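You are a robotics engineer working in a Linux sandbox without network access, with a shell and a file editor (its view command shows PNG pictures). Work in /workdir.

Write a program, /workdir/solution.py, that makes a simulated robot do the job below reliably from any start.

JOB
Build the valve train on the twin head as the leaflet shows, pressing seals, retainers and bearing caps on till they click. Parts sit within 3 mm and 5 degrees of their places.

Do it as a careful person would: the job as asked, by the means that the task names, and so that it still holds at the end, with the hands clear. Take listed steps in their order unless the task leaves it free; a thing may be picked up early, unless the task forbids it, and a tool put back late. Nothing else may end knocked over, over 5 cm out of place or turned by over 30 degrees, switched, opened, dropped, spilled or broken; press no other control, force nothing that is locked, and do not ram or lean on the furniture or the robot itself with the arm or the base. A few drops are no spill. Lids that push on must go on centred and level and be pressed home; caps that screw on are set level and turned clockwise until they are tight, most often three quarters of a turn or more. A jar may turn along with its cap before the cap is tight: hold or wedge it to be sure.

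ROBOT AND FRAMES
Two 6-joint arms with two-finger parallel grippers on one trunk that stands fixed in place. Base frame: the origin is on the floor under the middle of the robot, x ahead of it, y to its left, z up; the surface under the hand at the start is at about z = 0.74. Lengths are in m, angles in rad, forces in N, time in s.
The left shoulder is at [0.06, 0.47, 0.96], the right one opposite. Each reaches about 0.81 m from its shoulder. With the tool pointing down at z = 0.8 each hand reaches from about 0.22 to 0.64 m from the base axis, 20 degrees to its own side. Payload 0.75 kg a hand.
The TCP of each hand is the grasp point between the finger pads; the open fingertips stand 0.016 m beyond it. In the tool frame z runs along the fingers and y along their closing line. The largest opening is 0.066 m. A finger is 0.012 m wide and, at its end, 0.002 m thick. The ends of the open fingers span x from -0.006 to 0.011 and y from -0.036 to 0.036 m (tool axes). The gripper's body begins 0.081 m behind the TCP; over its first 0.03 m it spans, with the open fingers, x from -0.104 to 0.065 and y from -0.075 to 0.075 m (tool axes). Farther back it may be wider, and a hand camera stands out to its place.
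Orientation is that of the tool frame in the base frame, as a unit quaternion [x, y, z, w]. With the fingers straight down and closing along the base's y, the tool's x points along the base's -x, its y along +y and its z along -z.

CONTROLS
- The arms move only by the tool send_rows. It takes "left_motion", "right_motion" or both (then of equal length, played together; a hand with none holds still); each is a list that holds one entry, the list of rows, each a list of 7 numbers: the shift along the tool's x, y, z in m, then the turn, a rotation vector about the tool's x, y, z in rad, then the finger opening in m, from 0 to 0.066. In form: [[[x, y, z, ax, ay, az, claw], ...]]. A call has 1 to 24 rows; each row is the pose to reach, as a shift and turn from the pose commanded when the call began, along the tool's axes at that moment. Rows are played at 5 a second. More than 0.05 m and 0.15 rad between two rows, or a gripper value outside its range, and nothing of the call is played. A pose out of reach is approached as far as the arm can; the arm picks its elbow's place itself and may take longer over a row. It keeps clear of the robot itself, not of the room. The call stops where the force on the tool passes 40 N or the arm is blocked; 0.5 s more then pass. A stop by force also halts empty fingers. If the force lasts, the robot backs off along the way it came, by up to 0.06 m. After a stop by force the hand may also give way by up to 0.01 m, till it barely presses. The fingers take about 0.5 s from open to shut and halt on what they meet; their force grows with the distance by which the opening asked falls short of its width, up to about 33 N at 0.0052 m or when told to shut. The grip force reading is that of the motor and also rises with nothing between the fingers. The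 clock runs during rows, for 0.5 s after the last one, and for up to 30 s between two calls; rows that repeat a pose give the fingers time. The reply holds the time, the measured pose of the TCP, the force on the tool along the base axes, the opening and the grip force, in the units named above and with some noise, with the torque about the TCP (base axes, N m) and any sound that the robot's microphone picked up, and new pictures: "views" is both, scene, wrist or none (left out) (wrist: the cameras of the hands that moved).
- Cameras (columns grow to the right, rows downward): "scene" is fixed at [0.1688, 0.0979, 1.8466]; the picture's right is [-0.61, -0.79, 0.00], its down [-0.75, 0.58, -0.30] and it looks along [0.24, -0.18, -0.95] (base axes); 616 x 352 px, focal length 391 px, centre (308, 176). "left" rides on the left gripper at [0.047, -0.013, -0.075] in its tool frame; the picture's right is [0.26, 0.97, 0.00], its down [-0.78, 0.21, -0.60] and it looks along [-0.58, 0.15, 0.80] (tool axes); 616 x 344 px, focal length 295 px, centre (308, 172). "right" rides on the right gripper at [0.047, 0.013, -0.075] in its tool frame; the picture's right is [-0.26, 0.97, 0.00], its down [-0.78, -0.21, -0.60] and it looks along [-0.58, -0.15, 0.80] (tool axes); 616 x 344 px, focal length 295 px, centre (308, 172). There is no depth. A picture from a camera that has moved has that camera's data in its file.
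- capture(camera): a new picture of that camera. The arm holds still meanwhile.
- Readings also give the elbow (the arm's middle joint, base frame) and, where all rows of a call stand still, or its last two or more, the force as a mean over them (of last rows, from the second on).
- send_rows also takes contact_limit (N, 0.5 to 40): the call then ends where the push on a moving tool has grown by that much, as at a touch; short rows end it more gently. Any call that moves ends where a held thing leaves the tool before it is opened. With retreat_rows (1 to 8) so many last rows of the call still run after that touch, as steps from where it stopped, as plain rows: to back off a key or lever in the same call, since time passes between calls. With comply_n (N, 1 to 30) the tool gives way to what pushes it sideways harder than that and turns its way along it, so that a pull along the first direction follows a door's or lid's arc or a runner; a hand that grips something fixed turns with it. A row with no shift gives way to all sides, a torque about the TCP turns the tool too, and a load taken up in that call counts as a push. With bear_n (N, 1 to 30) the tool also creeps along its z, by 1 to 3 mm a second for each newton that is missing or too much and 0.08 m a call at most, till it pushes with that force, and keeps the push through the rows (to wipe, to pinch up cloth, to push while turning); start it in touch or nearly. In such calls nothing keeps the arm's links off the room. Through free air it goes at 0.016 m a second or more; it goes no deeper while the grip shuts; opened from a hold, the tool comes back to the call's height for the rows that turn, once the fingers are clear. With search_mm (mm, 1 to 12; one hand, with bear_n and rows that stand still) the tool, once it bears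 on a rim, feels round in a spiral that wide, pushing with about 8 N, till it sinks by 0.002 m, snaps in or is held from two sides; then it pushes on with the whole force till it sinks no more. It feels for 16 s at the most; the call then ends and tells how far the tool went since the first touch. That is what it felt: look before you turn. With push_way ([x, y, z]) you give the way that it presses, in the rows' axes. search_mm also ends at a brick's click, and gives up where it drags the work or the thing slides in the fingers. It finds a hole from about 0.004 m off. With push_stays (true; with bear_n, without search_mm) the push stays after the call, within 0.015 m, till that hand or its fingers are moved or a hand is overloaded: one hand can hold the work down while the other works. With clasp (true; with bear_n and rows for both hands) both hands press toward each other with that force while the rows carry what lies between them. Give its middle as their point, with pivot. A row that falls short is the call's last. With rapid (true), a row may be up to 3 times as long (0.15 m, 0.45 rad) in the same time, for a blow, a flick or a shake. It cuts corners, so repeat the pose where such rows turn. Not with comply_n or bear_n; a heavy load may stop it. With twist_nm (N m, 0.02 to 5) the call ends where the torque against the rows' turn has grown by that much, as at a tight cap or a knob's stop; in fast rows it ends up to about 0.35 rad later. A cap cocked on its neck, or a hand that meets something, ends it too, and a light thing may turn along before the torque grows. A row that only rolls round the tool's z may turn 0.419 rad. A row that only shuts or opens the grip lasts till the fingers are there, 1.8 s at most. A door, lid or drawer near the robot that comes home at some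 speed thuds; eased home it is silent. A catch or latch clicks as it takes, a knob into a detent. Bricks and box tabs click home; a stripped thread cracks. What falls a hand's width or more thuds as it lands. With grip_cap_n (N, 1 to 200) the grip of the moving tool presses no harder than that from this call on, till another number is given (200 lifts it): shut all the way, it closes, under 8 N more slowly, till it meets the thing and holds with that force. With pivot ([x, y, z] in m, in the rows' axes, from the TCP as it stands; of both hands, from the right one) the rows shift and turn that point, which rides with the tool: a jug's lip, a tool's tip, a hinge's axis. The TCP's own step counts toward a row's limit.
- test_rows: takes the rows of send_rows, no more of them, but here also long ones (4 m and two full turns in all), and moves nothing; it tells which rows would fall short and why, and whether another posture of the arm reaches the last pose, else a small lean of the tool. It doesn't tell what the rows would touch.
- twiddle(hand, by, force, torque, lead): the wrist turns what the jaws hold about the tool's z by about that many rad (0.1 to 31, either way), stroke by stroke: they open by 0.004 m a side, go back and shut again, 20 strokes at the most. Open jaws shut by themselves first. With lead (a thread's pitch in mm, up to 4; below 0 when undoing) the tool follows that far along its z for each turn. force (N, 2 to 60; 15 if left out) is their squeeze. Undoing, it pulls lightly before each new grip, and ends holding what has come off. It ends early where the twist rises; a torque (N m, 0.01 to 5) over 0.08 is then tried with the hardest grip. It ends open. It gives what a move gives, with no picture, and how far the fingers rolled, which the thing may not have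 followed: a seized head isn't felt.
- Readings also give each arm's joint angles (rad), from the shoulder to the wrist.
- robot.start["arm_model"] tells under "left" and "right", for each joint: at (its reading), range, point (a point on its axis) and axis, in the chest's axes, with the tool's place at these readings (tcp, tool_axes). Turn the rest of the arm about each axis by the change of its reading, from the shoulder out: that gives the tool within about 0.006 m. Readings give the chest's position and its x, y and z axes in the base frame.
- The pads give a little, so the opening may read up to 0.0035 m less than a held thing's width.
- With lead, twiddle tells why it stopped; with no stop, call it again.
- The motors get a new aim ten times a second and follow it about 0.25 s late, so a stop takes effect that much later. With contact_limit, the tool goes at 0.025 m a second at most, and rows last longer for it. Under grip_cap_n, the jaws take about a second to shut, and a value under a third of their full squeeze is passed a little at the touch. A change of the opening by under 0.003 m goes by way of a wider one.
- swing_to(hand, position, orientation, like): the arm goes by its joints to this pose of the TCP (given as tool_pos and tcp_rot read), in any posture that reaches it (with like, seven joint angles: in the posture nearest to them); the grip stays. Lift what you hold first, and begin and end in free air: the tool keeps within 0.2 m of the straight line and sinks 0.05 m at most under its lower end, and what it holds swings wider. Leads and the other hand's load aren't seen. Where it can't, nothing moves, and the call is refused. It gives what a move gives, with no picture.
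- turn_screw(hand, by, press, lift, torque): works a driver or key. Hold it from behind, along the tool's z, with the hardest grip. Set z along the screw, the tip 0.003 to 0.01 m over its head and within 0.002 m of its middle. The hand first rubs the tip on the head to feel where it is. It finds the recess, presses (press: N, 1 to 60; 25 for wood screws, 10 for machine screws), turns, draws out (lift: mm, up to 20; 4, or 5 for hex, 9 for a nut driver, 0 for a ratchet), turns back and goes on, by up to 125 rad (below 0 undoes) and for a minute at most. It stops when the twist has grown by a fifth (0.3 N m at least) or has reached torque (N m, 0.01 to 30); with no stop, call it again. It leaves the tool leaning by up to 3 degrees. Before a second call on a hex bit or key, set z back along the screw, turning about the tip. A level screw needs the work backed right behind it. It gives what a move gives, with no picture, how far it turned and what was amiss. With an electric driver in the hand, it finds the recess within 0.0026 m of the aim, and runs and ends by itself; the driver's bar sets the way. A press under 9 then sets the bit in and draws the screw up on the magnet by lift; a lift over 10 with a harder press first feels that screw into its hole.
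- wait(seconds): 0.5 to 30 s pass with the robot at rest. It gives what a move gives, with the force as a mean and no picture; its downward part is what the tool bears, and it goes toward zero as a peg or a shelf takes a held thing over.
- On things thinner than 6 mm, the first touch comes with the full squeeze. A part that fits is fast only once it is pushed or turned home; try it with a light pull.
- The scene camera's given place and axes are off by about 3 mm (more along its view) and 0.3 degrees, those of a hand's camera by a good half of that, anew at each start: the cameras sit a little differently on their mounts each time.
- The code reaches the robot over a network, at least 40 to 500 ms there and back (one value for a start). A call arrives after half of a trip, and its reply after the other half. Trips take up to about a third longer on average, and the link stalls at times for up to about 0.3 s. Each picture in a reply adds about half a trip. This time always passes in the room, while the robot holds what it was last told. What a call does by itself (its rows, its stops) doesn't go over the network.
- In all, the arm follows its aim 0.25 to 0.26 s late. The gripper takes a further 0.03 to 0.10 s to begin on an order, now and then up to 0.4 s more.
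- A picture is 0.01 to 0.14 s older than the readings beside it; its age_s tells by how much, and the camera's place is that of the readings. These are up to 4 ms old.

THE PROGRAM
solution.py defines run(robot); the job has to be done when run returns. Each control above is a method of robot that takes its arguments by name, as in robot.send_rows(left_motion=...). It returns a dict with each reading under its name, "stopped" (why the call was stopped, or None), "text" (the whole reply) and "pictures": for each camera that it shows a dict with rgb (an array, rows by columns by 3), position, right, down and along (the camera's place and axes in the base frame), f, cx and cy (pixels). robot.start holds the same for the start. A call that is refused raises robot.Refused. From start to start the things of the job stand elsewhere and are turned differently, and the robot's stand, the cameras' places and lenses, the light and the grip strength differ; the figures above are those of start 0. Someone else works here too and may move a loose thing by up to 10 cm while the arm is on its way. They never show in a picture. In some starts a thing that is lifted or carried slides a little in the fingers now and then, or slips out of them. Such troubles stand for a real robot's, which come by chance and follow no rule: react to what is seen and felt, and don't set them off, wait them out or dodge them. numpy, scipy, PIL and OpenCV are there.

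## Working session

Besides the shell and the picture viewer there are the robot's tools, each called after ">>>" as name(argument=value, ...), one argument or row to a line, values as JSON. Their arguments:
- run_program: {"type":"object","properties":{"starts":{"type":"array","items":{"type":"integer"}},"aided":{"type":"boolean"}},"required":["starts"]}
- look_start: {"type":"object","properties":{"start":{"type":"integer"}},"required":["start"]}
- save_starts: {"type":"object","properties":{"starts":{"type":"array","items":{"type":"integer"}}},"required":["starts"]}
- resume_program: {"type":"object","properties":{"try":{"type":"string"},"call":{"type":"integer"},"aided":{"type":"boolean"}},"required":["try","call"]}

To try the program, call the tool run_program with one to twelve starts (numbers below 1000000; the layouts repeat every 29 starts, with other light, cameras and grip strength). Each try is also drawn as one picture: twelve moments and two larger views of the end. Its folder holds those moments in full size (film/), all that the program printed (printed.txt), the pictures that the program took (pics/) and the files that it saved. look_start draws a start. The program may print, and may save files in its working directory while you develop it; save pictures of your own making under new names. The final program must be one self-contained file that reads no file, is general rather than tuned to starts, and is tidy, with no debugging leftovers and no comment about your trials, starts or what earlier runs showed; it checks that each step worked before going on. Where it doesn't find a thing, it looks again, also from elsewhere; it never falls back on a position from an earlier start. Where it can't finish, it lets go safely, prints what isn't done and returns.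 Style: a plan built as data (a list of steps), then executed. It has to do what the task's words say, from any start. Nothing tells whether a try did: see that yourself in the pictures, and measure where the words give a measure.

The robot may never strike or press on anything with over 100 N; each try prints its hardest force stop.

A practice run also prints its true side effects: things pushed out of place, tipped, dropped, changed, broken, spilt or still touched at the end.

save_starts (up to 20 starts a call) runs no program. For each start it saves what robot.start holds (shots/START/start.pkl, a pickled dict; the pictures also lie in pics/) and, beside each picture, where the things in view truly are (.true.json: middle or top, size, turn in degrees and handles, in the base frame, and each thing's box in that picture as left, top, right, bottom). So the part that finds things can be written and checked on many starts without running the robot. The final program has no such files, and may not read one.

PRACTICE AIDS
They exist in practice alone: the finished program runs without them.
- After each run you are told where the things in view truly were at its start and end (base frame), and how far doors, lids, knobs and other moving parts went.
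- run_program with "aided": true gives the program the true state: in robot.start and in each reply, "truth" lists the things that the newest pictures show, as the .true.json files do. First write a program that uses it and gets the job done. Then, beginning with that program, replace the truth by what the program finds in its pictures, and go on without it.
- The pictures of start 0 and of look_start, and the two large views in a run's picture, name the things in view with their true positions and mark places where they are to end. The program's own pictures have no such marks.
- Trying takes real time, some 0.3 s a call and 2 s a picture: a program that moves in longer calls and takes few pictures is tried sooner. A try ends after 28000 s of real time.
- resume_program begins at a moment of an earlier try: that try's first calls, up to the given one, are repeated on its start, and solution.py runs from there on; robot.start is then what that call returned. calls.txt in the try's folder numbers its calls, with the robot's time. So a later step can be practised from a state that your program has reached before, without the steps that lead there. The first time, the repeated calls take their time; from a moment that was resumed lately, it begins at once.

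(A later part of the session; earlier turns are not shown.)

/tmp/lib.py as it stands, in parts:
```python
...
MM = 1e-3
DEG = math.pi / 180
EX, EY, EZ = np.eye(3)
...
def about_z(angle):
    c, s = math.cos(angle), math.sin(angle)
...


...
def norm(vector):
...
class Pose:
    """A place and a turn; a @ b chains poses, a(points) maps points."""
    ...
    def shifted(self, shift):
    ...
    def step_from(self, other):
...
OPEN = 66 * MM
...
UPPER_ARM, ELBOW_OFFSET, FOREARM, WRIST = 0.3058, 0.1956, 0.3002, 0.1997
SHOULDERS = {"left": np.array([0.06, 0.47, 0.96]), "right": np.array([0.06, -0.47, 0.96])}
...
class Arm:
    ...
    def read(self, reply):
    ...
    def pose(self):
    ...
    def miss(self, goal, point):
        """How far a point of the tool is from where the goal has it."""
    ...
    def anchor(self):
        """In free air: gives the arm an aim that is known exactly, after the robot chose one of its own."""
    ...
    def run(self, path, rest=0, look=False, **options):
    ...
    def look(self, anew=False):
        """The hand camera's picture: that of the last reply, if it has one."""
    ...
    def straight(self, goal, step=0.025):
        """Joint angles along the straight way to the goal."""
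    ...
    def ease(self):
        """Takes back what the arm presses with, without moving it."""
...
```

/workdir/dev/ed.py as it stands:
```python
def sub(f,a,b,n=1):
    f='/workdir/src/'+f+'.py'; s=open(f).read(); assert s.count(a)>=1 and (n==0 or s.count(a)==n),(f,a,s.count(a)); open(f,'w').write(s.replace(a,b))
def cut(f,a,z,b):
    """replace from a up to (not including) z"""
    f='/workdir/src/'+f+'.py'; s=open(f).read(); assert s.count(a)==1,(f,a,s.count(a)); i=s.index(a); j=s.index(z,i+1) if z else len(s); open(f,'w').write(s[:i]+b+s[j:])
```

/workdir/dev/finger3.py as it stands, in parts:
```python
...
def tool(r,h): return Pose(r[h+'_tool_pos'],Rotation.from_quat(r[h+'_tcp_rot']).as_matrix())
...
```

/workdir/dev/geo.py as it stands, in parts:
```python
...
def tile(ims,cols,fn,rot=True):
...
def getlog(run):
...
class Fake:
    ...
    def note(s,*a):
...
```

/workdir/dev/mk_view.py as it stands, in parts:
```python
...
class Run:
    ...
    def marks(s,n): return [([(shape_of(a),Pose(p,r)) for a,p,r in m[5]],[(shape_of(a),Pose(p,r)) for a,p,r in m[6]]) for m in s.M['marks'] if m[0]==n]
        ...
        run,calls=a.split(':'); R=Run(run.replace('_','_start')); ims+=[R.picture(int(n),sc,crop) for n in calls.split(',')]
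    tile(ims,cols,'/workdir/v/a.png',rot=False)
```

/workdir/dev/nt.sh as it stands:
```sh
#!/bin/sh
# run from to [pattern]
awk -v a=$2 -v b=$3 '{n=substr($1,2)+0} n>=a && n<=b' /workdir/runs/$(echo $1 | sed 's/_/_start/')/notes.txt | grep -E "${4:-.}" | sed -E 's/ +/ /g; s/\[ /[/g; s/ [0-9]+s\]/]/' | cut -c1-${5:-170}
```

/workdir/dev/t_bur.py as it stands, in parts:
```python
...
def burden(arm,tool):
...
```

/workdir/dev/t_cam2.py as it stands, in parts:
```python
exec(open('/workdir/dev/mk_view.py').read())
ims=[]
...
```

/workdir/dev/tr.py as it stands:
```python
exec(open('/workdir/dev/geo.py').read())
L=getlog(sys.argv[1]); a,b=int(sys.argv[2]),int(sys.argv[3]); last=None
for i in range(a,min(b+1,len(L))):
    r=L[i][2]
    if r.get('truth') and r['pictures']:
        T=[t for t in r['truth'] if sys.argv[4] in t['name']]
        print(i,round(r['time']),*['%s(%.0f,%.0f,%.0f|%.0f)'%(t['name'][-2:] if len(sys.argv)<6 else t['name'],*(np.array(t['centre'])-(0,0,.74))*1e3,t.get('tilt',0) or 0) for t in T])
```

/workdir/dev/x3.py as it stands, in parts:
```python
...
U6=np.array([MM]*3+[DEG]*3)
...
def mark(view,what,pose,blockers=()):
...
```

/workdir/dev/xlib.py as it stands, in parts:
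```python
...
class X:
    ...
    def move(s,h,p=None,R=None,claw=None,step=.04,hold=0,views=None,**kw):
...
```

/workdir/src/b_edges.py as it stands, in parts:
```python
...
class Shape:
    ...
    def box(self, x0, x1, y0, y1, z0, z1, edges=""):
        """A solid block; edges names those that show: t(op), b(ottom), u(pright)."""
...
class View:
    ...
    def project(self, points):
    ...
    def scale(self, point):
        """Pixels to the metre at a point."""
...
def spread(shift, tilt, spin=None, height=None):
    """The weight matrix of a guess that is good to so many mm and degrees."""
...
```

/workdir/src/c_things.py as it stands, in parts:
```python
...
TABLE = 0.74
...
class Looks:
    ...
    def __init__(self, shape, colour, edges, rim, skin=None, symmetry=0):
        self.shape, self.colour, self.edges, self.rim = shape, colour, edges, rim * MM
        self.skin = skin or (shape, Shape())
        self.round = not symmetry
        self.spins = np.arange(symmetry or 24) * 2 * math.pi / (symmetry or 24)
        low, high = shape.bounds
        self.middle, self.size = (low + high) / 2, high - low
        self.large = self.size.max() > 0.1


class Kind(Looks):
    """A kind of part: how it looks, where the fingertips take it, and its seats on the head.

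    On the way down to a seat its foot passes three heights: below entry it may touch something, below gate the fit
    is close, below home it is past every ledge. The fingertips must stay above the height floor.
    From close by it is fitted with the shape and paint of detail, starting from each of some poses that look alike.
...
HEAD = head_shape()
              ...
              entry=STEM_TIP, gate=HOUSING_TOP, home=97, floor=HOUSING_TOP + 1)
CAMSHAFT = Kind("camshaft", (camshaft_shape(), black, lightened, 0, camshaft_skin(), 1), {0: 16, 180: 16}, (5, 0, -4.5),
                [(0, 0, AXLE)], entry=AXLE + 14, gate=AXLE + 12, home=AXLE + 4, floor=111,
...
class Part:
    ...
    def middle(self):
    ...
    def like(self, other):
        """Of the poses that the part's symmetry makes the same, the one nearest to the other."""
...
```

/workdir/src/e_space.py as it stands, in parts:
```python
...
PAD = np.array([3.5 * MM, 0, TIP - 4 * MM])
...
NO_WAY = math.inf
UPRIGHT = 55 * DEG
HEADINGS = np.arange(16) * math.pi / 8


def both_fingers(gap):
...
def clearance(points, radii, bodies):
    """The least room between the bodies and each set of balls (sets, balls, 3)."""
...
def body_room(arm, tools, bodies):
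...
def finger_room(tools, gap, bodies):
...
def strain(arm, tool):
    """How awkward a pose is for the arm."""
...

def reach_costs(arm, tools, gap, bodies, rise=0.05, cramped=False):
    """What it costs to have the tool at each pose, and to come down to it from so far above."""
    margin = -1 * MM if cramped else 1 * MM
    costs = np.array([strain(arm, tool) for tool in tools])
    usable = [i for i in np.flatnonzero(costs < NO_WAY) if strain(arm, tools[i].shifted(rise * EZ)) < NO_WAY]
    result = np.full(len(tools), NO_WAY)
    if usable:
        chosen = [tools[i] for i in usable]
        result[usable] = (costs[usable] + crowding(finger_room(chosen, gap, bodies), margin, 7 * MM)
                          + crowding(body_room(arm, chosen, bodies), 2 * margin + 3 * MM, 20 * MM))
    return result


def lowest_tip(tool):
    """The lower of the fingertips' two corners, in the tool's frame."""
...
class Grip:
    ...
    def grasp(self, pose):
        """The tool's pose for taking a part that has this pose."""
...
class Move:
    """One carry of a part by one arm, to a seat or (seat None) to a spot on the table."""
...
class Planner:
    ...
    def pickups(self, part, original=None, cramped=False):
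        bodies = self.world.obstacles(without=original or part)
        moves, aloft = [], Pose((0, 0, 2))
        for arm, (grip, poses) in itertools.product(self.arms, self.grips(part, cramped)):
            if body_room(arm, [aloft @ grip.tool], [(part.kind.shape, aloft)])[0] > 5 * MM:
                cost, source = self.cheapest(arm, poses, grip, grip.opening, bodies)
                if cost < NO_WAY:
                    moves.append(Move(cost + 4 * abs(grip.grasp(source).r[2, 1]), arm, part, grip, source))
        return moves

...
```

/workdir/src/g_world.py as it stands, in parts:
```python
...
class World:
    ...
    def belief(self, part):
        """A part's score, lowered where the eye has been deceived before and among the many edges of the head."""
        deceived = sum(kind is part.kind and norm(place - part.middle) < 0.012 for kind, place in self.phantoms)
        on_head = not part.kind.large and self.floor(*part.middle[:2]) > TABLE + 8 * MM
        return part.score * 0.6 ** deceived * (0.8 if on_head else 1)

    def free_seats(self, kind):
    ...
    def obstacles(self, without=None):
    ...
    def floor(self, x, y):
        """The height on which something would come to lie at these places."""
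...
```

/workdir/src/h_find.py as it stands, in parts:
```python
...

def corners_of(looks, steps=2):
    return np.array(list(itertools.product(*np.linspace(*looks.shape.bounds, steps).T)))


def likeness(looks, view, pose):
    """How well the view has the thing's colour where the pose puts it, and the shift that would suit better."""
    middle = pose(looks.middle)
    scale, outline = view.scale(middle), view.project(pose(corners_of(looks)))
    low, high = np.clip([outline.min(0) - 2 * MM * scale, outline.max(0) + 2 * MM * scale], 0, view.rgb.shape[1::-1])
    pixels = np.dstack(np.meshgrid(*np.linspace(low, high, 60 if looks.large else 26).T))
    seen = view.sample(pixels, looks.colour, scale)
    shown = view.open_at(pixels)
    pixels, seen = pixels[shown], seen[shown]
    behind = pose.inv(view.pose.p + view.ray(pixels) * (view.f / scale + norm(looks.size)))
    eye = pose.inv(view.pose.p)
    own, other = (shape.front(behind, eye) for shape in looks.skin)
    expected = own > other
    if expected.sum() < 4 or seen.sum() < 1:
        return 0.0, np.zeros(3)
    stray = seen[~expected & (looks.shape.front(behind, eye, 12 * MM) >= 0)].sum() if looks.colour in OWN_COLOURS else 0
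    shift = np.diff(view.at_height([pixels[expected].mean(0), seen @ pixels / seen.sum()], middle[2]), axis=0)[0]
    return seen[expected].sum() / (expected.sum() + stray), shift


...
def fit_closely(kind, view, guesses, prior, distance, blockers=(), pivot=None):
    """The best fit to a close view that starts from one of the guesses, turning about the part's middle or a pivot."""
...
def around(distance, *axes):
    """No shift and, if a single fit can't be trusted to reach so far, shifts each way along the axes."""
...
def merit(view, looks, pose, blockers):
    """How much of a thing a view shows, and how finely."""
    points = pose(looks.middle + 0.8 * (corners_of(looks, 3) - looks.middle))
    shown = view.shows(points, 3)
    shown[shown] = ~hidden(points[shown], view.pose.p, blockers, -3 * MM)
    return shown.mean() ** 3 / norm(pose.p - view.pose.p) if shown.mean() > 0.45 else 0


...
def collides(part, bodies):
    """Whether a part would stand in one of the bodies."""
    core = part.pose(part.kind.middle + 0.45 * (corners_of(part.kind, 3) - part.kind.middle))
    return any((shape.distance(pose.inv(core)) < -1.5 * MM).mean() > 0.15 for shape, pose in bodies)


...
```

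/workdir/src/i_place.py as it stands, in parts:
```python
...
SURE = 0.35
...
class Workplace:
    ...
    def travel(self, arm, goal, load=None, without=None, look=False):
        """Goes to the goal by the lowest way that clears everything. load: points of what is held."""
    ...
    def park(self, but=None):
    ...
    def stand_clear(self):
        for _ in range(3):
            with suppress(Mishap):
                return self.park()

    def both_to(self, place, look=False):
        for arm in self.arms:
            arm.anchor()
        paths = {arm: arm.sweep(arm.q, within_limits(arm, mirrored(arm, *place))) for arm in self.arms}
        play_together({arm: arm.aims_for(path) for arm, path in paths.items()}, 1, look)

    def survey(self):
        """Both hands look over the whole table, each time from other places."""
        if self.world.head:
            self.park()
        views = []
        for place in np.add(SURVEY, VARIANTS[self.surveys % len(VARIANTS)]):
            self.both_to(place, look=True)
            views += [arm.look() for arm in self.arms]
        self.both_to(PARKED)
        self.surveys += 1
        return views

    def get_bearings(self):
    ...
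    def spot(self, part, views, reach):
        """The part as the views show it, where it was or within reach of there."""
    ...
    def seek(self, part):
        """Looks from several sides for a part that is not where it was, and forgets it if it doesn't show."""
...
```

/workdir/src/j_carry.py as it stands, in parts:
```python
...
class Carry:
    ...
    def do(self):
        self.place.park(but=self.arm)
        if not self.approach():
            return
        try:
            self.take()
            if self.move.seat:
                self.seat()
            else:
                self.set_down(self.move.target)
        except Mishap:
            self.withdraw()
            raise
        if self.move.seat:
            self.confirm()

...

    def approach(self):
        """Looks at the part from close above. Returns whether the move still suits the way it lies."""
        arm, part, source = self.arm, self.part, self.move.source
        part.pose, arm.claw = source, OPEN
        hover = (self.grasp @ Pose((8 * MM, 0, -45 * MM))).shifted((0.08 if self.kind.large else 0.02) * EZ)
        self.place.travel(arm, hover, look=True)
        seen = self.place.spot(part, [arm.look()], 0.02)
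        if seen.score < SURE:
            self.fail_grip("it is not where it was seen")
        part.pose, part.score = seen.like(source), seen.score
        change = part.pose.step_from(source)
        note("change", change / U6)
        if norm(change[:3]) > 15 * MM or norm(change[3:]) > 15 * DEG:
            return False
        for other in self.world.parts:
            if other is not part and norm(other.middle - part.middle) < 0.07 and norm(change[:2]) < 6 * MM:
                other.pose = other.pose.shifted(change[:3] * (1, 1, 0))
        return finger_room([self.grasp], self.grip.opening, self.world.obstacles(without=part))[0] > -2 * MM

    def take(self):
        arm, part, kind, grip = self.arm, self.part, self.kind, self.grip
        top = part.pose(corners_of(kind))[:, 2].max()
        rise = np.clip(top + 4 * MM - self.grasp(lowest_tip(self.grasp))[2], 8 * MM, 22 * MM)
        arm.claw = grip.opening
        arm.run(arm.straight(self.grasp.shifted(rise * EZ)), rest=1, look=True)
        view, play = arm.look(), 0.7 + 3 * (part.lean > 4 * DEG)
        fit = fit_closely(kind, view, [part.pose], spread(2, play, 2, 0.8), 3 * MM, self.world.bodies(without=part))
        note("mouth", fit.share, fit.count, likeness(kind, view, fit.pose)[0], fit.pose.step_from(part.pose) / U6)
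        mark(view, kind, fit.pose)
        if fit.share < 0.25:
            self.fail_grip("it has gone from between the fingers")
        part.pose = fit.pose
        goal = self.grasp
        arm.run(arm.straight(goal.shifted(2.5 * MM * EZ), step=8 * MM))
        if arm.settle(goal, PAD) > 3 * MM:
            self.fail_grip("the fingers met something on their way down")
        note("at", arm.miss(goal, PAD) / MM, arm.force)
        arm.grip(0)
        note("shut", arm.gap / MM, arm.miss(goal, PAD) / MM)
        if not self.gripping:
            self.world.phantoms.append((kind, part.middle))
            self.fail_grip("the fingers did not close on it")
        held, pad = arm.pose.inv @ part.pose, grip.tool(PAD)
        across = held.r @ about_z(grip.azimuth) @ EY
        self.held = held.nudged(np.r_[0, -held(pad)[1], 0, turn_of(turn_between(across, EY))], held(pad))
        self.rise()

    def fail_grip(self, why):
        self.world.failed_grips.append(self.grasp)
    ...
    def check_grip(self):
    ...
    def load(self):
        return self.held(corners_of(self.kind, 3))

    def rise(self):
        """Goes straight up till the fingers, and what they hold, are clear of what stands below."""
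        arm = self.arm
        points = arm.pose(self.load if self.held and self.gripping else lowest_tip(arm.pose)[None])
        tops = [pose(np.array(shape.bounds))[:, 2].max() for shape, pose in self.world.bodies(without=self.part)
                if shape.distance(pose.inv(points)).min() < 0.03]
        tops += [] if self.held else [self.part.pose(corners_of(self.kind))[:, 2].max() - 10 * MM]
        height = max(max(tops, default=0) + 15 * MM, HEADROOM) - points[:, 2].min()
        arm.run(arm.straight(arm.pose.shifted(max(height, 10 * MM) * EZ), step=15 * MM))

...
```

```bash
cd /workdir; export OMP_NUM_THREADS=1; cat > /tmp/e1.py <<'E'
exec(open('/workdir/dev/ed.py').read())
sub('c_things','{0: 16, 180: 16}, (5, 0, -4.5),','{0: 16, 180: 16}, (1, 0, -4.5),')
sub('c_things','''        self.large = self.size.max() > 0.1
''','''        self.large = self.size.max() > 0.1
        self.corners = np.array(list(itertools.product(*zip(low, high))))
        self.lattice = np.array(list(itertools.product(*map(np.linspace, low, high, 3 + (self.size // 0.03).astype(int) * self.large))))

    def core(self, share):
        """Points throughout so much of the thing's box."""
        return self.middle + share * (self.lattice - self.middle)
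''')
cut('h_find','def corners_of','def likeness','')
sub('h_find','view.project(pose(corners_of(looks)))','view.project(pose(looks.corners))')
sub('h_find','pose(looks.middle + 0.8 * (corners_of(looks, 3) - looks.middle))','pose(looks.core(0.8))')
sub('h_find','part.pose(part.kind.middle + 0.45 * (corners_of(part.kind, 3) - part.kind.middle))','part.pose(part.kind.core(0.45))')
sub('j_carry','self.held(corners_of(self.kind, 3))','self.held(self.kind.lattice)')
sub('j_carry','corners_of(kind)','kind.corners'); sub('j_carry','corners_of(self.kind)','self.kind.corners',2)
sub('e_space','''def reach_costs(''','''def burden(arm, tool):
    """The lever on which the shoulder bears the arm and a heavy part."""
    wrist, tip = (norm((tool(point) - SHOULDERS[arm.hand])[:2]) for point in (-WRIST * EZ, PAD))
    return 0.62 * wrist + 0.38 * tip


def reach_costs(''')
sub('e_space','''UPRIGHT = 55 * DEG
''','''UPRIGHT = 55 * DEG
# The burden up to which a shoulder lifts a large part with ease.
LIFTABLE = 0.485
''')
sub('e_space','''                    moves.append(Move(cost + 4 * abs(grip.grasp(source).r[2, 1]), arm, part, grip, source))
''','''                    tool = grip.grasp(source)
                    cost += 4 * abs(tool.r[2, 1]) + 30 * max(burden(arm, tool) - LIFTABLE, 0) * part.kind.large
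                    moves.append(Move(cost, arm, part, grip, source))
''')
cut('j_carry','    def approach(self):','        goal = self.grasp\n','''    def hover(self):
        above = (self.grasp @ Pose((8 * MM, 0, -45 * MM))).shifted((0.06 if self.kind.large else 0.02) * EZ)
        self.arm.claw = OPEN
        self.place.park(but=self.arm)
        self.place.travel(self.arm, above, look=True)

    def approach(self):
        """Looks at the whole part, a small one from close above. Returns whether the move still suits the way it lies."""
        part, source = self.part, self.move.source
        part.pose = source
        if self.kind.large:
            self.place.seek(part)
        else:
            self.hover()
            seen = self.place.spot(part, [self.arm.look()], 0.02)
            if seen.score < SURE:
                self.fail_grip("it is not where it was seen")
            part.pose, part.score = seen.pose, seen.score
        part.pose = part.like(source)
        change = part.pose.step_from(source)
        note("change", change / U6)
        if part not in self.world.parts or norm(change[:3]) > 15 * MM or norm(change[3:]) > 15 * DEG:
            return False
        for other in self.world.parts:
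            if other is not part and norm(other.middle - part.middle) < 0.07 and norm(change[:2]) < 6 * MM:
                other.pose = other.pose.shifted(change[:3] * (1, 1, 0))
        return finger_room([self.grasp], self.grip.opening, self.world.obstacles(without=part))[0] > -2 * MM

    def sight_source(self, distance):
        """Sees from close by just where the part lies."""
        part, view = self.part, self.arm.look()
        guesses = [part.pose.shifted(shift) for shift in around(distance, EX, EY)]
        prior = spread(2, 0.7 + 3 * (part.lean > 4 * DEG), 2, 0.8)
        fit = fit_closely(self.kind, view, guesses, prior, distance, self.world.bodies(without=part))
        note("mouth", fit.share, fit.count, likeness(self.kind, view, fit.pose)[0], fit.pose.step_from(part.pose) / U6)
        mark(view, self.kind, fit.pose)
        if fit.share < 0.25:
            self.fail_grip("it has gone from under the fingers")
        part.pose = fit.pose

    def take(self):
        arm, part, kind, grip = self.arm, self.part, self.kind, self.grip
        if kind.large:
            self.hover()
            self.sight_source(4 * MM)
        top = part.pose(kind.corners)[:, 2].max()
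        rise = np.clip(top + 4 * MM - self.grasp(lowest_tip(self.grasp))[2], 8 * MM, 22 * MM)
        arm.claw = grip.opening
        arm.run(arm.straight(self.grasp.shifted(rise * EZ)), rest=1, look=True)
        self.sight_source(3 * MM)
''')
sub('j_carry','''        self.place.park(but=self.arm)
        if not self.approach():''','''        if not self.approach():''')
sub('j_carry','''            self.world.phantoms.append((kind, part.middle))
''','''            self.world.phantoms += [(kind, part.middle)] * (arm.gap < 5 * MM)
''')
sub('j_carry','''        self.rise()

    def fail_grip''','''        for _ in range(3):
            if kind.large and burden(arm, arm.pose) > LIFTABLE + 0.01:
                self.haul()
        self.rise()

    def haul(self):
        """Drags a part that lies too far out to be lifted nearer to the shoulder, by a straight way that is free."""
        arm, here, bodies = self.arm, self.arm.pose, self.world.obstacles(without=self.part)
        points, ends = np.vstack([self.load, both_fingers(arm.gap)[::3]]), [here]
        for heading in HEADINGS:
            tools = [here.shifted(about_z(heading) @ EX * way) for way in np.arange(0, 0.25, 0.01)]
            room = np.minimum(clearance(np.array([tool(points) for tool in tools]), 0, bodies), body_room(arm, tools, bodies))
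            free = (room >= min(room[0] - 1 * MM, 8 * MM)) & [strain(arm, tool) < NO_WAY for tool in tools]
            ends += tools[:np.append(free, False).argmin()]
        end = min(ends, key=lambda tool: max(burden(arm, tool), LIFTABLE) + 0.03 * norm(tool.p - here.p))
        arm.anchor()
        arm.run(arm.straight(end.shifted(-1 * MM * EZ), step=0.01))
        note("haul", (end.p - here.p) / MM, burden(arm, here) / MM, burden(arm, arm.pose) / MM, arm.miss(end, PAD) / MM, arm.force)
        self.check_grip()
        self.part.pose = self.move.source = arm.pose @ self.held

    def fail_grip''')
sub('g_world','''        deceived = sum(kind is part.kind and norm(place - part.middle) < 0.012 for kind, place in self.phantoms)
        on_head = not part.kind.large and self.floor(*part.middle[:2]) > TABLE + 8 * MM
        return part.score * 0.6 ** deceived * (0.8 if on_head else 1)
''','''        deceived = sum(kind is part.kind and norm(place - part.middle) < 0.012 for kind, place in self.phantoms)
        on_head = self.floor(*part.middle[:2]) > TABLE + 8 * MM
        return part.score * (0.9 ** deceived if part.kind.large else 0.6 ** deceived * 0.8 ** on_head)
''')
E
python /tmp/e1.py; grep -n "corners_of" src/*.py dev/t_*.py dev/mk_view.py dev/sv.py dev/t6.py; dev/nt.sh 018_39 500 850 '==|spot|mouth|shut|ASTRAY|MISHAP|!|confirm|stock' 150 | grep -A75 -m1 '== tappet'
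```

```text
[516] == tappet right cost 1.51 tilt 4.0 0.52(322,-123,5|1) to [63. 0. 86.]
[517] spot 0.52(322,-123,5|1) -> 0.75(323,-124,13|1)
[518] mouth 0.7 107.18 0.46 [-0. 0.1 -0.9 0. 0.1 0. ]
[521] shut 28.4 [0.2 -0.8 1. ]
[530] ! None the right tool went since the first touch: [-0.0017, -0.0027, -0.0002]
[543] ! None the right tool went since the first touch: [0.0009, -0.0028, -0.0008]
[548] ! stopped in row 11 (right hand): the held thing left the tool; the commanded pose is now the measured one heard: thud / stopped in row 11 (righ
[551] MISHAP it does not go into its seat
[551] == tappet right cost 1.63 tilt 4.0 0.75(322,-121,12|0) to [63. 0. 86.]
[553] spot 0.75(322,-121,12|0) -> 0.67(343,-142,13|1)
[553] == tappet right cost 1.62 tilt 4.0 0.67(343,-142,13|1) to [63. 0. 86.]
[554] spot 0.67(343,-142,13|1) -> 0.72(343,-142,14|1)
[555] mouth 0.72 108.56 0.39 [0.6 0. -1.5 -0.3 0.2 -0. ]
[561] shut 28.7 [1. 0.9 0.4]
[571] ! None the right tool went since the first touch: [0.0006, 0.0024, -0.0008]
[584] ! None the right tool went since the first touch: [0.0014, -0.0016, -0.0015]
[594] MISHAP it does not go into its seat
[594] == tappet right cost 1.67 tilt 4.0 0.72(343,-142,12|0) to [63. 0. 86.]
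[595] spot 0.72(343,-142,12|0) -> 0.73(344,-141,13|1)
[596] mouth 0.72 110.38 0.39 [0. -0.1 -0.8 -0.1 0.2 0. ]
[600] shut 28.7 [-0.7 -0.3 0.3]
[611] ! None the right tool went since the first touch: [-0.0021, -0.0035, -0.0005]
[625] ! None the right tool went since the first touch: [0.0032, -0.0048, -0.0004]
[635] MISHAP it does not go into its seat
[635] == tappet right cost 2.36 tilt 13.0 0.73(343,-142,12|0) to [63. 0. 86.]
[636] spot 0.73(343,-142,12|0) -> 0.59(342,-142,13|1)
[637] mouth 0.77 125.0 0.19 [0.1 0.3 -1. -0.1 -0.1 -0. ]
[640] shut 28.4 [-1. -1.4 0.2]
[649] ! None the right tool went since the first touch: [0.0002, 0.0009, -0.0003]
[662] ! None the right tool went since the first touch: [-0.0002, 0.0003, -0.0002]
[672] MISHAP it does not go into its seat
[672] == tappet right cost 2.55 tilt 4.0 0.59(343,-142,12|0) to [63. 0. 86.]
[673] spot 0.59(343,-142,12|0) -> 0.73(342,-143,13|1)
[674] mouth 0.72 110.44 0.43 [0. -0.1 -1.2 -0.1 0.2 -0. ]
[677] shut 28.4 [0.2 0.1 1.1]
[686] ! None the right tool went since the first touch: [-0.0003, -0.0001, -0.0003]
[697] ! None the right tool went since the first touch: [-0.002, 0.0011, -0.0003]
[707] MISHAP it does not go into its seat
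[707] == tappet right cost 2.77 tilt 4.0 0.73(343,-142,12|0) to [63. 0. 86.]
[708] spot 0.73(343,-142,12|0) -> 0.73(342,-143,13|1)
[709] mouth 0.7 109.86 0.42 [0.1 0.1 -1. -0. 0.2 0. ]
[712] shut 28.4 [-0.1 0.6 0.5]
[721] ! None the right tool went since the first touch: [0.0008, 0.002, -0.0001]
[735] ! None the right tool went since the first touch: [0.0022, -0.005, -0.0004]
[745] MISHAP it does not go into its seat
[745] == tappet right cost 2.86 tilt 4.0 0.73(343,-142,12|0) to [63. 0. 86.]
[746] spot 0.73(343,-142,12|0) -> 0.74(344,-141,13|1)
[747] mouth 0.7 107.77 0.41 [0.2 0.4 -1. -0.2 0. -0. ]
[750] shut 28.4 [-1. -0.7 0.4]
[760] ! None the right tool went since the first touch: [0.0014, 0.0026, -0.0028]
[763] ! None the right tool went since the first touch: [-0.0011, -0.0012, -0.0003]
[776] ! None the right tool went since the first touch: [-0.0003, 0.0009, -0.0008]
[787] MISHAP it does not go into its seat
[787] == tappet right cost 3.29 tilt 4.0 0.74(343,-142,12|0) to [63. 0. 86.]
[788] spot 0.74(343,-142,12|0) -> 0.72(341,-142,13|1)
[789] mouth 0.74 113.29 0.43 [0.1 0.1 -1. 0.1 0.4 0. ]
[792] shut 28.4 [-0. 0.6 1.2]
[793] ! stopped in row 5 (right hand): the held thing left the tool; the commanded pose is now the measured one stopped in row 5 (right hand): the hel
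[796] ASTRAY it has slipped out of the fingers
[798] spot 0.72(341,-143,12|0) -> 0.81(332,-143,11|180)
[798] == tappet right cost 22.62 tilt 140.0 0.81(332,-143,11|180) to [59.5 -43.8 75.6]
[799] spot 0.81(332,-143,11|180) -> 0.88(332,-144,7|179)
[800] mouth 1.0 96.64 0.69 [-0.2 0.5 -0.4 -1.5 0.7 -0. ]
[803] shut 28.7 [0.3 -0.4 0.7]
[811] == tappet right cost 5.06 tilt 48.0 0.88(595,-450,15|90) to [34. 0. 73.9]
[812] spot 0.88(595,-450,15|90) -> 0.41(600,-442,13|88)
[813] mouth 0.5 71.7 0.68 [-0. -0.3 -0.4 -0.3 0. -0.4]
[817] shut 29.0 [-0.3 -0.1 0.7]
[825] == tappet right cost 3.3 tilt 4.0 0.41(340,0,12|0) to [63. 0. 86.]
[826] spot 0.41(340,0,12|0) -> 0.80(341,1,11|1)
[827] mouth 0.6 95.37 0.75 [0.3 -0. -0.4 -0.4 0.4 0. ]
[830] shut 28.7 [-0.2 -1.3 -0.4]
[843] confirm 0.76 68.21 0.88 [[0.5 1.2 1. ] [0.9 0. 1. ]]
[843] == camshaft right cost 0.39 tilt 4.0 0.70(450,-383,31|0) to [0. 0. 123.7]
[844] spot 0.70(450,-383,31|0) -> 0.67(450,-383,31|0)
[845] mouth 0.66 141.59 0.32 [-0.6 -0.7 -0.7 -0.4 0. 0.1]
```

```bash
cd /workdir; export OMP_NUM_THREADS=1; dev/nt.sh 018_44 150 420 '==|spot|mouth|shut|ASTRAY|MISHAP|!|stock sp.* ret' 130 | grep -B6 -A42 -m1 'slipped\|left the' | cut -c1-130; python dev/tr.py 018_start44 200 420 retainer | tail -32 | cut -c1-140
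```

```text
[264] shut 22.4 [-0.3 1.2 0.3]
[286] ! None heard: snap
[290] == spring retainer left cost 2.7 tilt 26.0 0.58(660,172,5|0) to [21. 0. 95.]
[291] spot 0.58(660,172,5|0) -> 0.60(660,169,3|0)
[292] mouth 0.83 132.8 0.52 [0. -0.1 0.7 0. 0.2 0. ]
[296] shut 22.7 [-0.2 -0.8 2.2]
[298] ! stopped in row 8 (left hand): the held thing left the tool; the commanded pose is now the measured one stopped in row 8 (l
[301] ASTRAY it has slipped out of the fingers
[305] spot 0.60(472,-24,68|0) -> 0.16(527,-92,24|87)
[306] spot 0.60(472,-24,68|0) -> 0.16(527,-92,24|87)
[308] spot 0.60(472,-24,68|0) -> 0.16(527,-92,24|87)
[308] == spring retainer left cost 5.91 tilt 26.0 0.52(503,169,7|31) to [21. 0. 95.]
[309] spot 0.52(503,169,7|31) -> 0.60(503,168,7|28)
[310] mouth 0.74 118.04 0.8 [-1. -0.6 0.1 -1.5 0.6 0.3]
[313] shut 23.2 [-1.5 -1. 2. ]
[330] ! None heard: snap
[346] stock spring retainer 0.44(648,-24,5|180)
[347] spot 0.44(648,-24,5|180) -> 0.67(650,-20,1|179)
[360] stock spring retainer 0.58(647,-26,5|180)
[361] spot 0.58(647,-26,5|180) -> 0.52(649,-23,4|180)
[362] spot 0.58(647,-26,5|180) -> 0.53(648,-22,4|180)
[363] spot 0.58(647,-26,5|180) -> 0.52(648,-22,4|180)
[376] stock spring retainer 0.42(641,-32,12|92)
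[376] == spring retainer right cost 23.08 tilt 139.14 0.42(641,-32,12|92) to [56.5 -41. 75.2]
[377] spot 0.42(641,-32,12|92) -> 0.34(642,-26,8|77)
[377] ASTRAY it is not where it was seen
[378] spot 0.42(641,-32,12|92) -> 0.45(642,-30,11|91)
[379] spot 0.42(641,-32,12|92) -> 0.45(642,-30,11|90)
[380] spot 0.42(641,-32,12|92) -> 0.46(642,-30,11|90)
[393] stock spring retainer 0.56(646,-27,5|0)
[393] == spring retainer right cost 5.44 tilt 48.0 0.56(646,-27,5|0) to [56.5 -31.5 74. ]
[394] spot 0.56(646,-27,5|0) -> 0.50(650,-23,2|2)
[395] mouth 0.62 98.47 0.41 [-0.2 -0. -0.2 0.3 0.8 0. ]
[401] shut 0.0 [1.4 -1.8 0.2]
[404] ASTRAY the fingers did not close on it
[405] spot 0.50(649,-23,2|1) -> 0.48(640,7,4|180)
[406] spot 0.50(649,-23,2|1) -> 0.48(640,7,4|180)
[407] spot 0.50(649,-23,2|1) -> 0.48(640,7,4|180)
363 642 er(475,21,101|0) er(475,63,101|0) er(475,-21,101|0)
365 649 er(475,21,101|0) er(475,63,101|0) er(475,-21,101|0)
366 651 er(475,21,101|0) er(475,63,101|0) er(475,-21,101|0)
367 656 er(475,21,101|0) er(475,63,101|0) er(475,-21,101|0)
368 658 er(475,21,101|0) er(475,63,101|0) er(475,-21,101|0)
369 661 er(475,21,101|0) er(475,63,101|0) er(475,-21,101|0)
370 663 er(475,21,101|0) er(475,63,101|0) er(475,-21,101|0)
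371 665 er(475,21,101|0) er(475,63,101|0) er(475,-21,101|0)
372 667 er(475,21,101|0) er(475,63,101|0) er(475,-21,101|0)
373 669 er(475,21,101|0) er(475,63,101|0) er(475,-21,101|0)
374 671 er(475,21,101|0) er(475,63,101|0) er(475,-21,101|0)
375 672 er(475,21,101|0) er(475,63,101|0) er(475,-21,101|0)
377 698 er(475,21,101|0) er(475,63,101|0) er(475,-21,101|0)
378 701 er(475,21,101|0) er(475,63,101|0) er(475,-21,101|0)
379 702 er(475,21,101|0) er(475,63,101|0) er(475,-21,101|0)
380 705 er(475,21,101|0) er(475,63,101|0) er(475,-21,101|0)
382 712 er(475,21,101|0) er(475,63,101|0) er(475,-21,101|0)
383 714 er(475,21,101|0) er(475,63,101|0) er(475,-21,101|0)
384 720 er(475,21,101|0) er(475,63,101|0) er(475,-21,101|0)
385 722 er(475,21,101|0) er(475,63,101|0) er(475,-21,101|0)
386 725 er(475,21,101|0) er(475,63,101|0) er(475,-21,101|0)
387 727 er(475,21,101|0) er(475,63,101|0) er(475,-21,101|0)
388 729 er(475,21,101|0) er(475,63,101|0) er(475,-21,101|0)
389 731 er(475,21,101|0) er(475,63,101|0) er(475,-21,101|0)
390 733 er(475,21,101|0) er(475,63,101|0) er(475,-21,101|0)
391 735 er(475,21,101|0) er(475,63,101|0) er(475,-21,101|0)
392 736 er(475,21,101|0) er(475,63,101|0) er(475,-21,101|0)
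394 765 er(475,21,101|0) er(475,63,101|0) er(475,-21,101|0)
395 767 er(475,21,101|0) er(475,63,101|0) er(475,-21,101|0)
405 782 er(475,21,101|0) er(475,63,101|0) er(475,-21,101|0)
406 783 er(475,21,101|0) er(475,63,101|0) er(475,-21,101|0)
407 786 er(475,21,101|0) er(475,63,101|0) er(475,-21,101|0)
```

```bash
cd /workdir; export OMP_NUM_THREADS=1; cat > dev/crops.py <<'E'
exec(open('/workdir/dev/mk_view.py').read())
# crops round the marked part, without overlay: size_mm px run:n,n
ims=[]; size,px=float(sys.argv[1])*MM,int(sys.argv[2])
for a in sys.argv[3:]:
    run,calls=a.split(':'); R=Run(run.replace('_','_start'))
    for n in map(int,calls.split(',')):
        v=R.view(n); B=[b for b,k in R.marks(n) if len(b)==1 and b[0][0] is not HEAD][-1][0]; m=B[1](np.mean(B[0].bounds,0)); c=v.project(m); s=px/(size*v.scale(m))
        M=np.array([[-s,0,px/2+s*c[0]],[0,-s,px/2+s*c[1]]]); im=cv2.warpAffine((255*(v.rgb[...,::-1]/255)**.7).astype(np.uint8),M,(px,px),flags=cv2.INTER_CUBIC)
        cv2.putText(im,f'{run}:{n}',(3,13),0,.45,(0,255,255),1); ims.append(im)
tile(ims,1600//px,'/workdir/v/a.png',rot=False)
E
python dev/crops.py 60 260 018_39:517,518,554,555,636,798,799,800,812,813,826,827 018_44:347,361,362,377,378,394,395,405,291,292,309,310
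```

```text
(no output)
```

View /workdir/v/a.png

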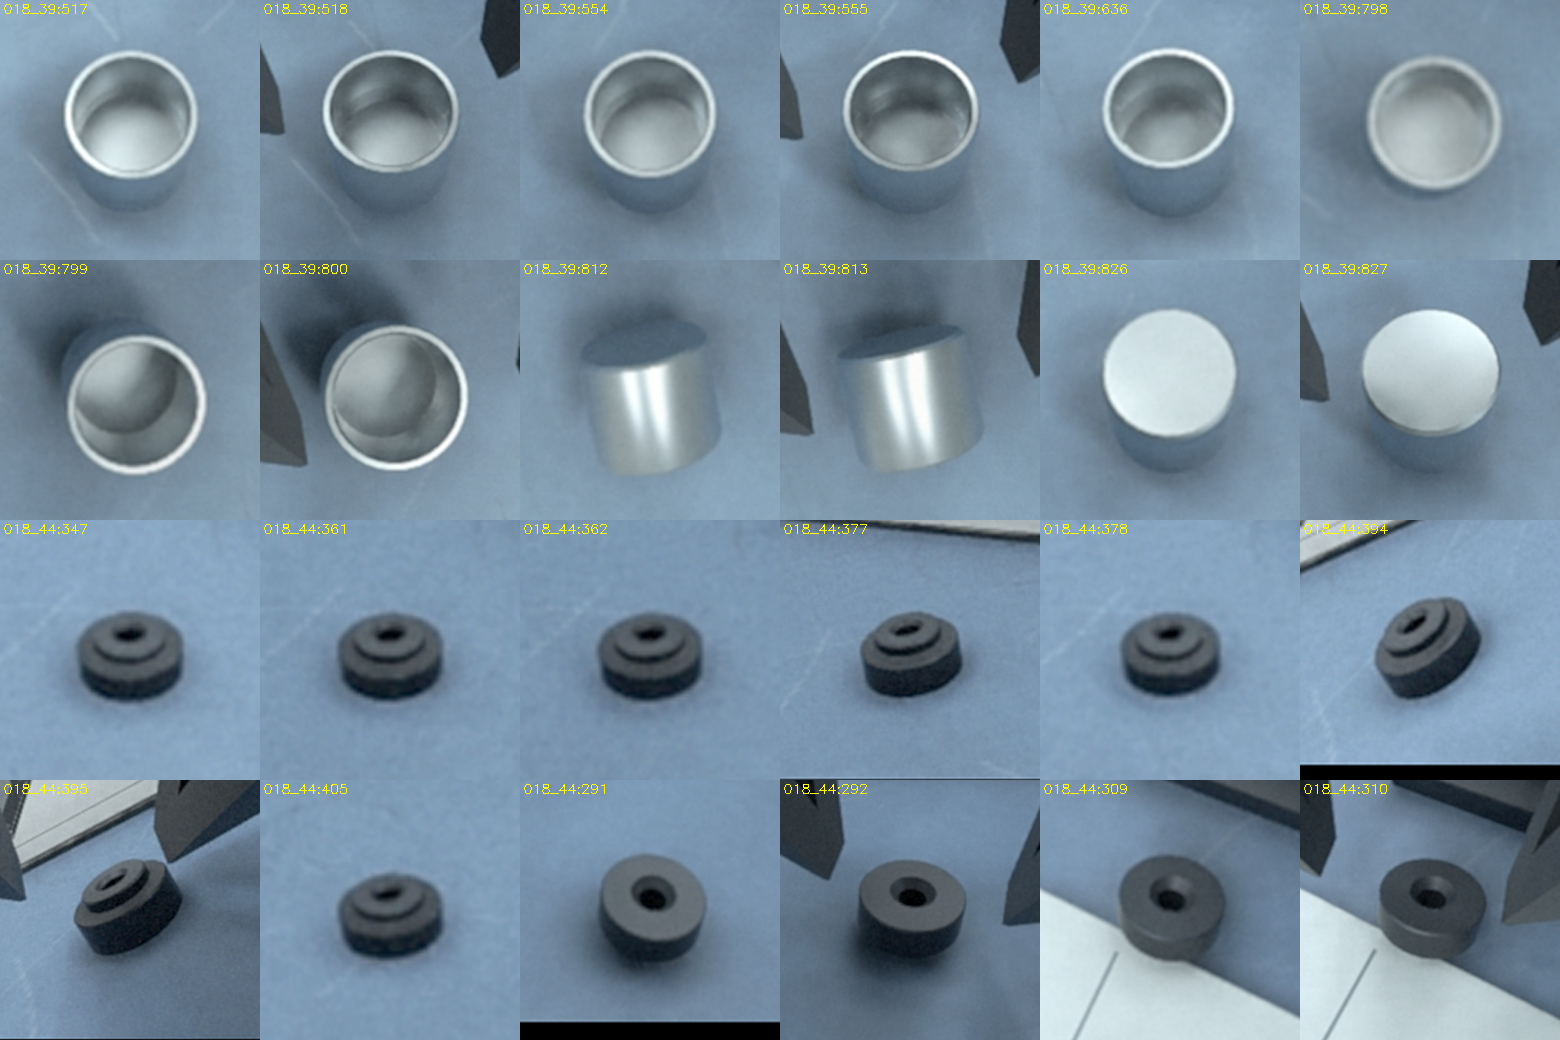

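```bash
cd /workdir; export OMP_NUM_THREADS=1; ls runs/018_start39; dev/nt.sh 018_39 0 520 'stock tap|== tap|ASTRAY|MISHAP|!.*left the|spot .*\|1[78]' 150; python - <<'E'
exec(open('/workdir/dev/geo.py').read())
L=getlog('018_start39')
seen=set()
for i,(n,k,r) in enumerate(L):
    for t in r.get('truth') or []:
        if 'tappet' in t['name'] and abs(t['centre'][0]-.322)<.03 and abs(t['centre'][1]+.123)<.03:
            key=(tuple(t['centre']),t.get('tilt'))
            if key not in seen: seen.add(key); print(i,t)
E
```

```text
calls.txt
film
film.png
log.pks
marks.pkl
notes.txt
pics
printed.txt
solution.py
[14] stock tappet 0.87(318,402,12|0) 0.87(640,136,11|0) 0.77(575,-48,11|1) 0.63(495,66,15|19)
[135] ASTRAY it is not where it was seen
[390] == tappet right cost 4.15 tilt 40.0 0.77(575,-48,11|1) to [34. 0. 73.9]
[427] == tappet right cost 1.37 tilt 4.0 0.61(340,0,12|0) to [21. 0. 86.]
[446] == tappet left cost 4.94 tilt 26.0 0.87(319,402,12|0) to [-63. 0. 86.]
[467] == tappet left cost 6.06 tilt 32.0 0.87(641,134,11|0) to [-21. 0. 86.]
[487] == tappet left cost 2.87 tilt 40.0 0.63(495,66,15|19) to [34. -18. 73.9]
[499] == tappet right cost 1.45 tilt 4.0 0.53(340,-180,12|0) to [63. 0. 86.]
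[509] ! stopped in row 8 (right hand): the held thing left the tool; the commanded pose is now the measured one heard: thud / stopped in row 8 (right 
[512] ASTRAY it has slipped out of the fingers
[514] spot 0.79(475,-165,114|0) -> 0.71(475,-129,114|180)
[516] == tappet right cost 1.51 tilt 4.0 0.52(322,-123,5|1) to [63. 0. 86.]
509 {'name': 'bucket tappet', 'centre': [0.321, -0.124, 0.752], 'size': [0.03, 0.03, 0.024], 'yaw': 139.0, 'tilt': 180, 'foot_top_z': [0.74, 0.764]}
522 {'name': 'bucket tappet', 'centre': [0.321, -0.125, 0.816], 'size': [0.03, 0.03, 0.024], 'yaw': 139.0, 'tilt': 180, 'foot_top_z': [0.804, 0.828]}
548 {'name': 'bucket tappet', 'centre': [0.342, -0.142, 0.752], 'size': [0.03, 0.03, 0.024], 'yaw': 138.0, 'tilt': 180, 'foot_top_z': [0.74, 0.764]}
562 {'name': 'bucket tappet', 'centre': [0.342, -0.143, 0.816], 'size': [0.03, 0.03, 0.024], 'yaw': 137.0, 'tilt': 180, 'foot_top_z': [0.804, 0.828]}
589 {'name': 'bucket tappet', 'centre': [0.341, -0.143, 0.818], 'size': [0.03, 0.03, 0.024], 'yaw': 143.0, 'tilt': 177, 'foot_top_z': [0.805, 0.831]}
590 {'name': 'bucket tappet', 'centre': [0.339, -0.143, 0.764], 'size': [0.03, 0.03, 0.024], 'yaw': 143.0, 'tilt': 176, 'foot_top_z': [0.75, 0.777]}
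591 {'name': 'bucket tappet', 'centre': [0.339, -0.143, 0.756], 'size': [0.03, 0.03, 0.024], 'yaw': 143.0, 'tilt': 175, 'foot_top_z': [0.743, 0.77]}
592 {'name': 'bucket tappet', 'centre': [0.339, -0.143, 0.756], 'size': [0.03, 0.03, 0.024], 'yaw': 143.0, 'tilt': 176, 'foot_top_z': [0.743, 0.77]}
600 {'name': 'bucket tappet', 'centre': [0.343, -0.142, 0.752], 'size': [0.03, 0.03, 0.024], 'yaw': 144.0, 'tilt': 179, 'foot_top_z': [0.74, 0.764]}
601 {'name': 'bucket tappet', 'centre': [0.343, -0.142, 0.816], 'size': [0.03, 0.03, 0.024], 'yaw': 143.0, 'tilt': 179, 'foot_top_z': [0.804, 0.829]}
630 {'name': 'bucket tappet', 'centre': [0.34, -0.142, 0.816], 'size': [0.03, 0.03, 0.024], 'yaw': 145.0, 'tilt': 177, 'foot_top_z': [0.803, 0.829]}
631 {'name': 'bucket tappet', 'centre': [0.339, -0.143, 0.762], 'size': [0.03, 0.03, 0.024], 'yaw': 145.0, 'tilt': 177, 'foot_top_z': [0.749, 0.775]}
632 {'name': 'bucket tappet', 'centre': [0.339, -0.143, 0.754], 'size': [0.03, 0.03, 0.024], 'yaw': 145.0, 'tilt': 177, 'foot_top_z': [0.741, 0.767]}
633 {'name': 'bucket tappet', 'centre': [0.34, -0.142, 0.754], 'size': [0.03, 0.03, 0.024], 'yaw': 145.0, 'tilt': 176, 'foot_top_z': [0.741, 0.767]}
634 {'name': 'bucket tappet', 'centre': [0.34, -0.142, 0.752], 'size': [0.03, 0.03, 0.024], 'yaw': 146.0, 'tilt': 180, 'foot_top_z': [0.74, 0.764]}
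640 {'name': 'bucket tappet', 'centre': [0.34, -0.141, 0.752], 'size': [0.03, 0.03, 0.024], 'yaw': 146.0, 'tilt': 180, 'foot_top_z': [0.74, 0.764]}
641 {'name': 'bucket tappet', 'centre': [0.34, -0.141, 0.815], 'size': [0.03, 0.03, 0.024], 'yaw': 146.0, 'tilt': 180, 'foot_top_z': [0.803, 0.828]}
667 {'name': 'bucket tappet', 'centre': [0.339, -0.142, 0.813], 'size': [0.03, 0.03, 0.024], 'yaw': 146.0, 'tilt': 177, 'foot_top_z': [0.8, 0.826]}
668 {'name': 'bucket tappet', 'centre': [0.34, -0.143, 0.761], 'size': [0.03, 0.03, 0.024], 'yaw': 146.0, 'tilt': 177, 'foot_top_z': [0.748, 0.774]}
669 {'name': 'bucket tappet', 'centre': [0.34, -0.143, 0.753], 'size': [0.03, 0.03, 0.024], 'yaw': 146.0, 'tilt': 177, 'foot_top_z': [0.74, 0.765]}
671 {'name': 'bucket tappet', 'centre': [0.34, -0.143, 0.752], 'size': [0.03, 0.03, 0.024], 'yaw': 146.0, 'tilt': 180, 'foot_top_z': [0.74, 0.764]}
678 {'name': 'bucket tappet', 'centre': [0.34, -0.143, 0.817], 'size': [0.03, 0.03, 0.024], 'yaw': 146.0, 'tilt': 180, 'foot_top_z': [0.804, 0.829]}
702 {'name': 'bucket tappet', 'centre': [0.34, -0.142, 0.814], 'size': [0.03, 0.03, 0.024], 'yaw': 146.0, 'tilt': 178, 'foot_top_z': [0.802, 0.827]}
712 {'name': 'bucket tappet', 'centre': [0.34, -0.144, 0.752], 'size': [0.03, 0.03, 0.024], 'yaw': 146.0, 'tilt': 180, 'foot_top_z': [0.74, 0.764]}
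713 {'name': 'bucket tappet', 'centre': [0.34, -0.145, 0.816], 'size': [0.03, 0.03, 0.024], 'yaw': 146.0, 'tilt': 180, 'foot_top_z': [0.804, 0.828]}
740 {'name': 'bucket tappet', 'centre': [0.342, -0.143, 0.814], 'size': [0.03, 0.03, 0.024], 'yaw': 146.0, 'tilt': 178, 'foot_top_z': [0.801, 0.826]}
741 {'name': 'bucket tappet', 'centre': [0.342, -0.142, 0.759], 'size': [0.03, 0.03, 0.024], 'yaw': 146.0, 'tilt': 178, 'foot_top_z': [0.746, 0.772]}
742 {'name': 'bucket tappet', 'centre': [0.342, -0.142, 0.752], 'size': [0.03, 0.03, 0.024], 'yaw': 146.0, 'tilt': 178, 'foot_top_z': [0.74, 0.765]}
743 {'name': 'bucket tappet', 'centre': [0.342, -0.142, 0.753], 'size': [0.03, 0.03, 0.024], 'yaw': 146.0, 'tilt': 178, 'foot_top_z': [0.74, 0.765]}
744 {'name': 'bucket tappet', 'centre': [0.342, -0.141, 0.752], 'size': [0.03, 0.03, 0.024], 'yaw': 146.0, 'tilt': 180, 'foot_top_z': [0.74, 0.764]}
751 {'name': 'bucket tappet', 'centre': [0.342, -0.142, 0.816], 'size': [0.03, 0.03, 0.024], 'yaw': 146.0, 'tilt': 180, 'foot_top_z': [0.804, 0.828]}
781 {'name': 'bucket tappet', 'centre': [0.342, -0.141, 0.843], 'size': [0.03, 0.03, 0.024], 'yaw': 145.0, 'tilt': 177, 'foot_top_z': [0.829, 0.856]}
782 {'name': 'bucket tappet', 'centre': [0.34, -0.143, 0.816], 'size': [0.03, 0.03, 0.024], 'yaw': 145.0, 'tilt': 177, 'foot_top_z': [0.803, 0.829]}
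783 {'name': 'bucket tappet', 'centre': [0.34, -0.142, 0.762], 'size': [0.03, 0.03, 0.024], 'yaw': 145.0, 'tilt': 177, 'foot_top_z': [0.749, 0.775]}
784 {'name': 'bucket tappet', 'centre': [0.34, -0.142, 0.754], 'size': [0.03, 0.03, 0.024], 'yaw': 145.0, 'tilt': 177, 'foot_top_z': [0.74, 0.767]}
785 {'name': 'bucket tappet', 'centre': [0.339, -0.143, 0.753], 'size': [0.03, 0.03, 0.024], 'yaw': 145.0, 'tilt': 177, 'foot_top_z': [0.74, 0.767]}
786 {'name': 'bucket tappet', 'centre': [0.339, -0.143, 0.752], 'size': [0.03, 0.03, 0.024], 'yaw': 145.0, 'tilt': 180, 'foot_top_z': [0.74, 0.764]}
793 {'name': 'bucket tappet', 'centre': [0.329, -0.143, 0.752], 'size': [0.03, 0.03, 0.024], 'yaw': 148.0, 'tilt': 180, 'foot_top_z': [0.74, 0.764]}
803 {'name': 'bucket tappet', 'centre': [0.33, -0.143, 0.752], 'size': [0.03, 0.03, 0.024], 'yaw': 148.0, 'tilt': 180, 'foot_top_z': [0.74, 0.764]}
804 {'name': 'bucket tappet', 'centre': [0.33, -0.142, 0.823], 'size': [0.03, 0.03, 0.024], 'yaw': 148.0, 'tilt': 180, 'foot_top_z': [0.811, 0.835]}
```

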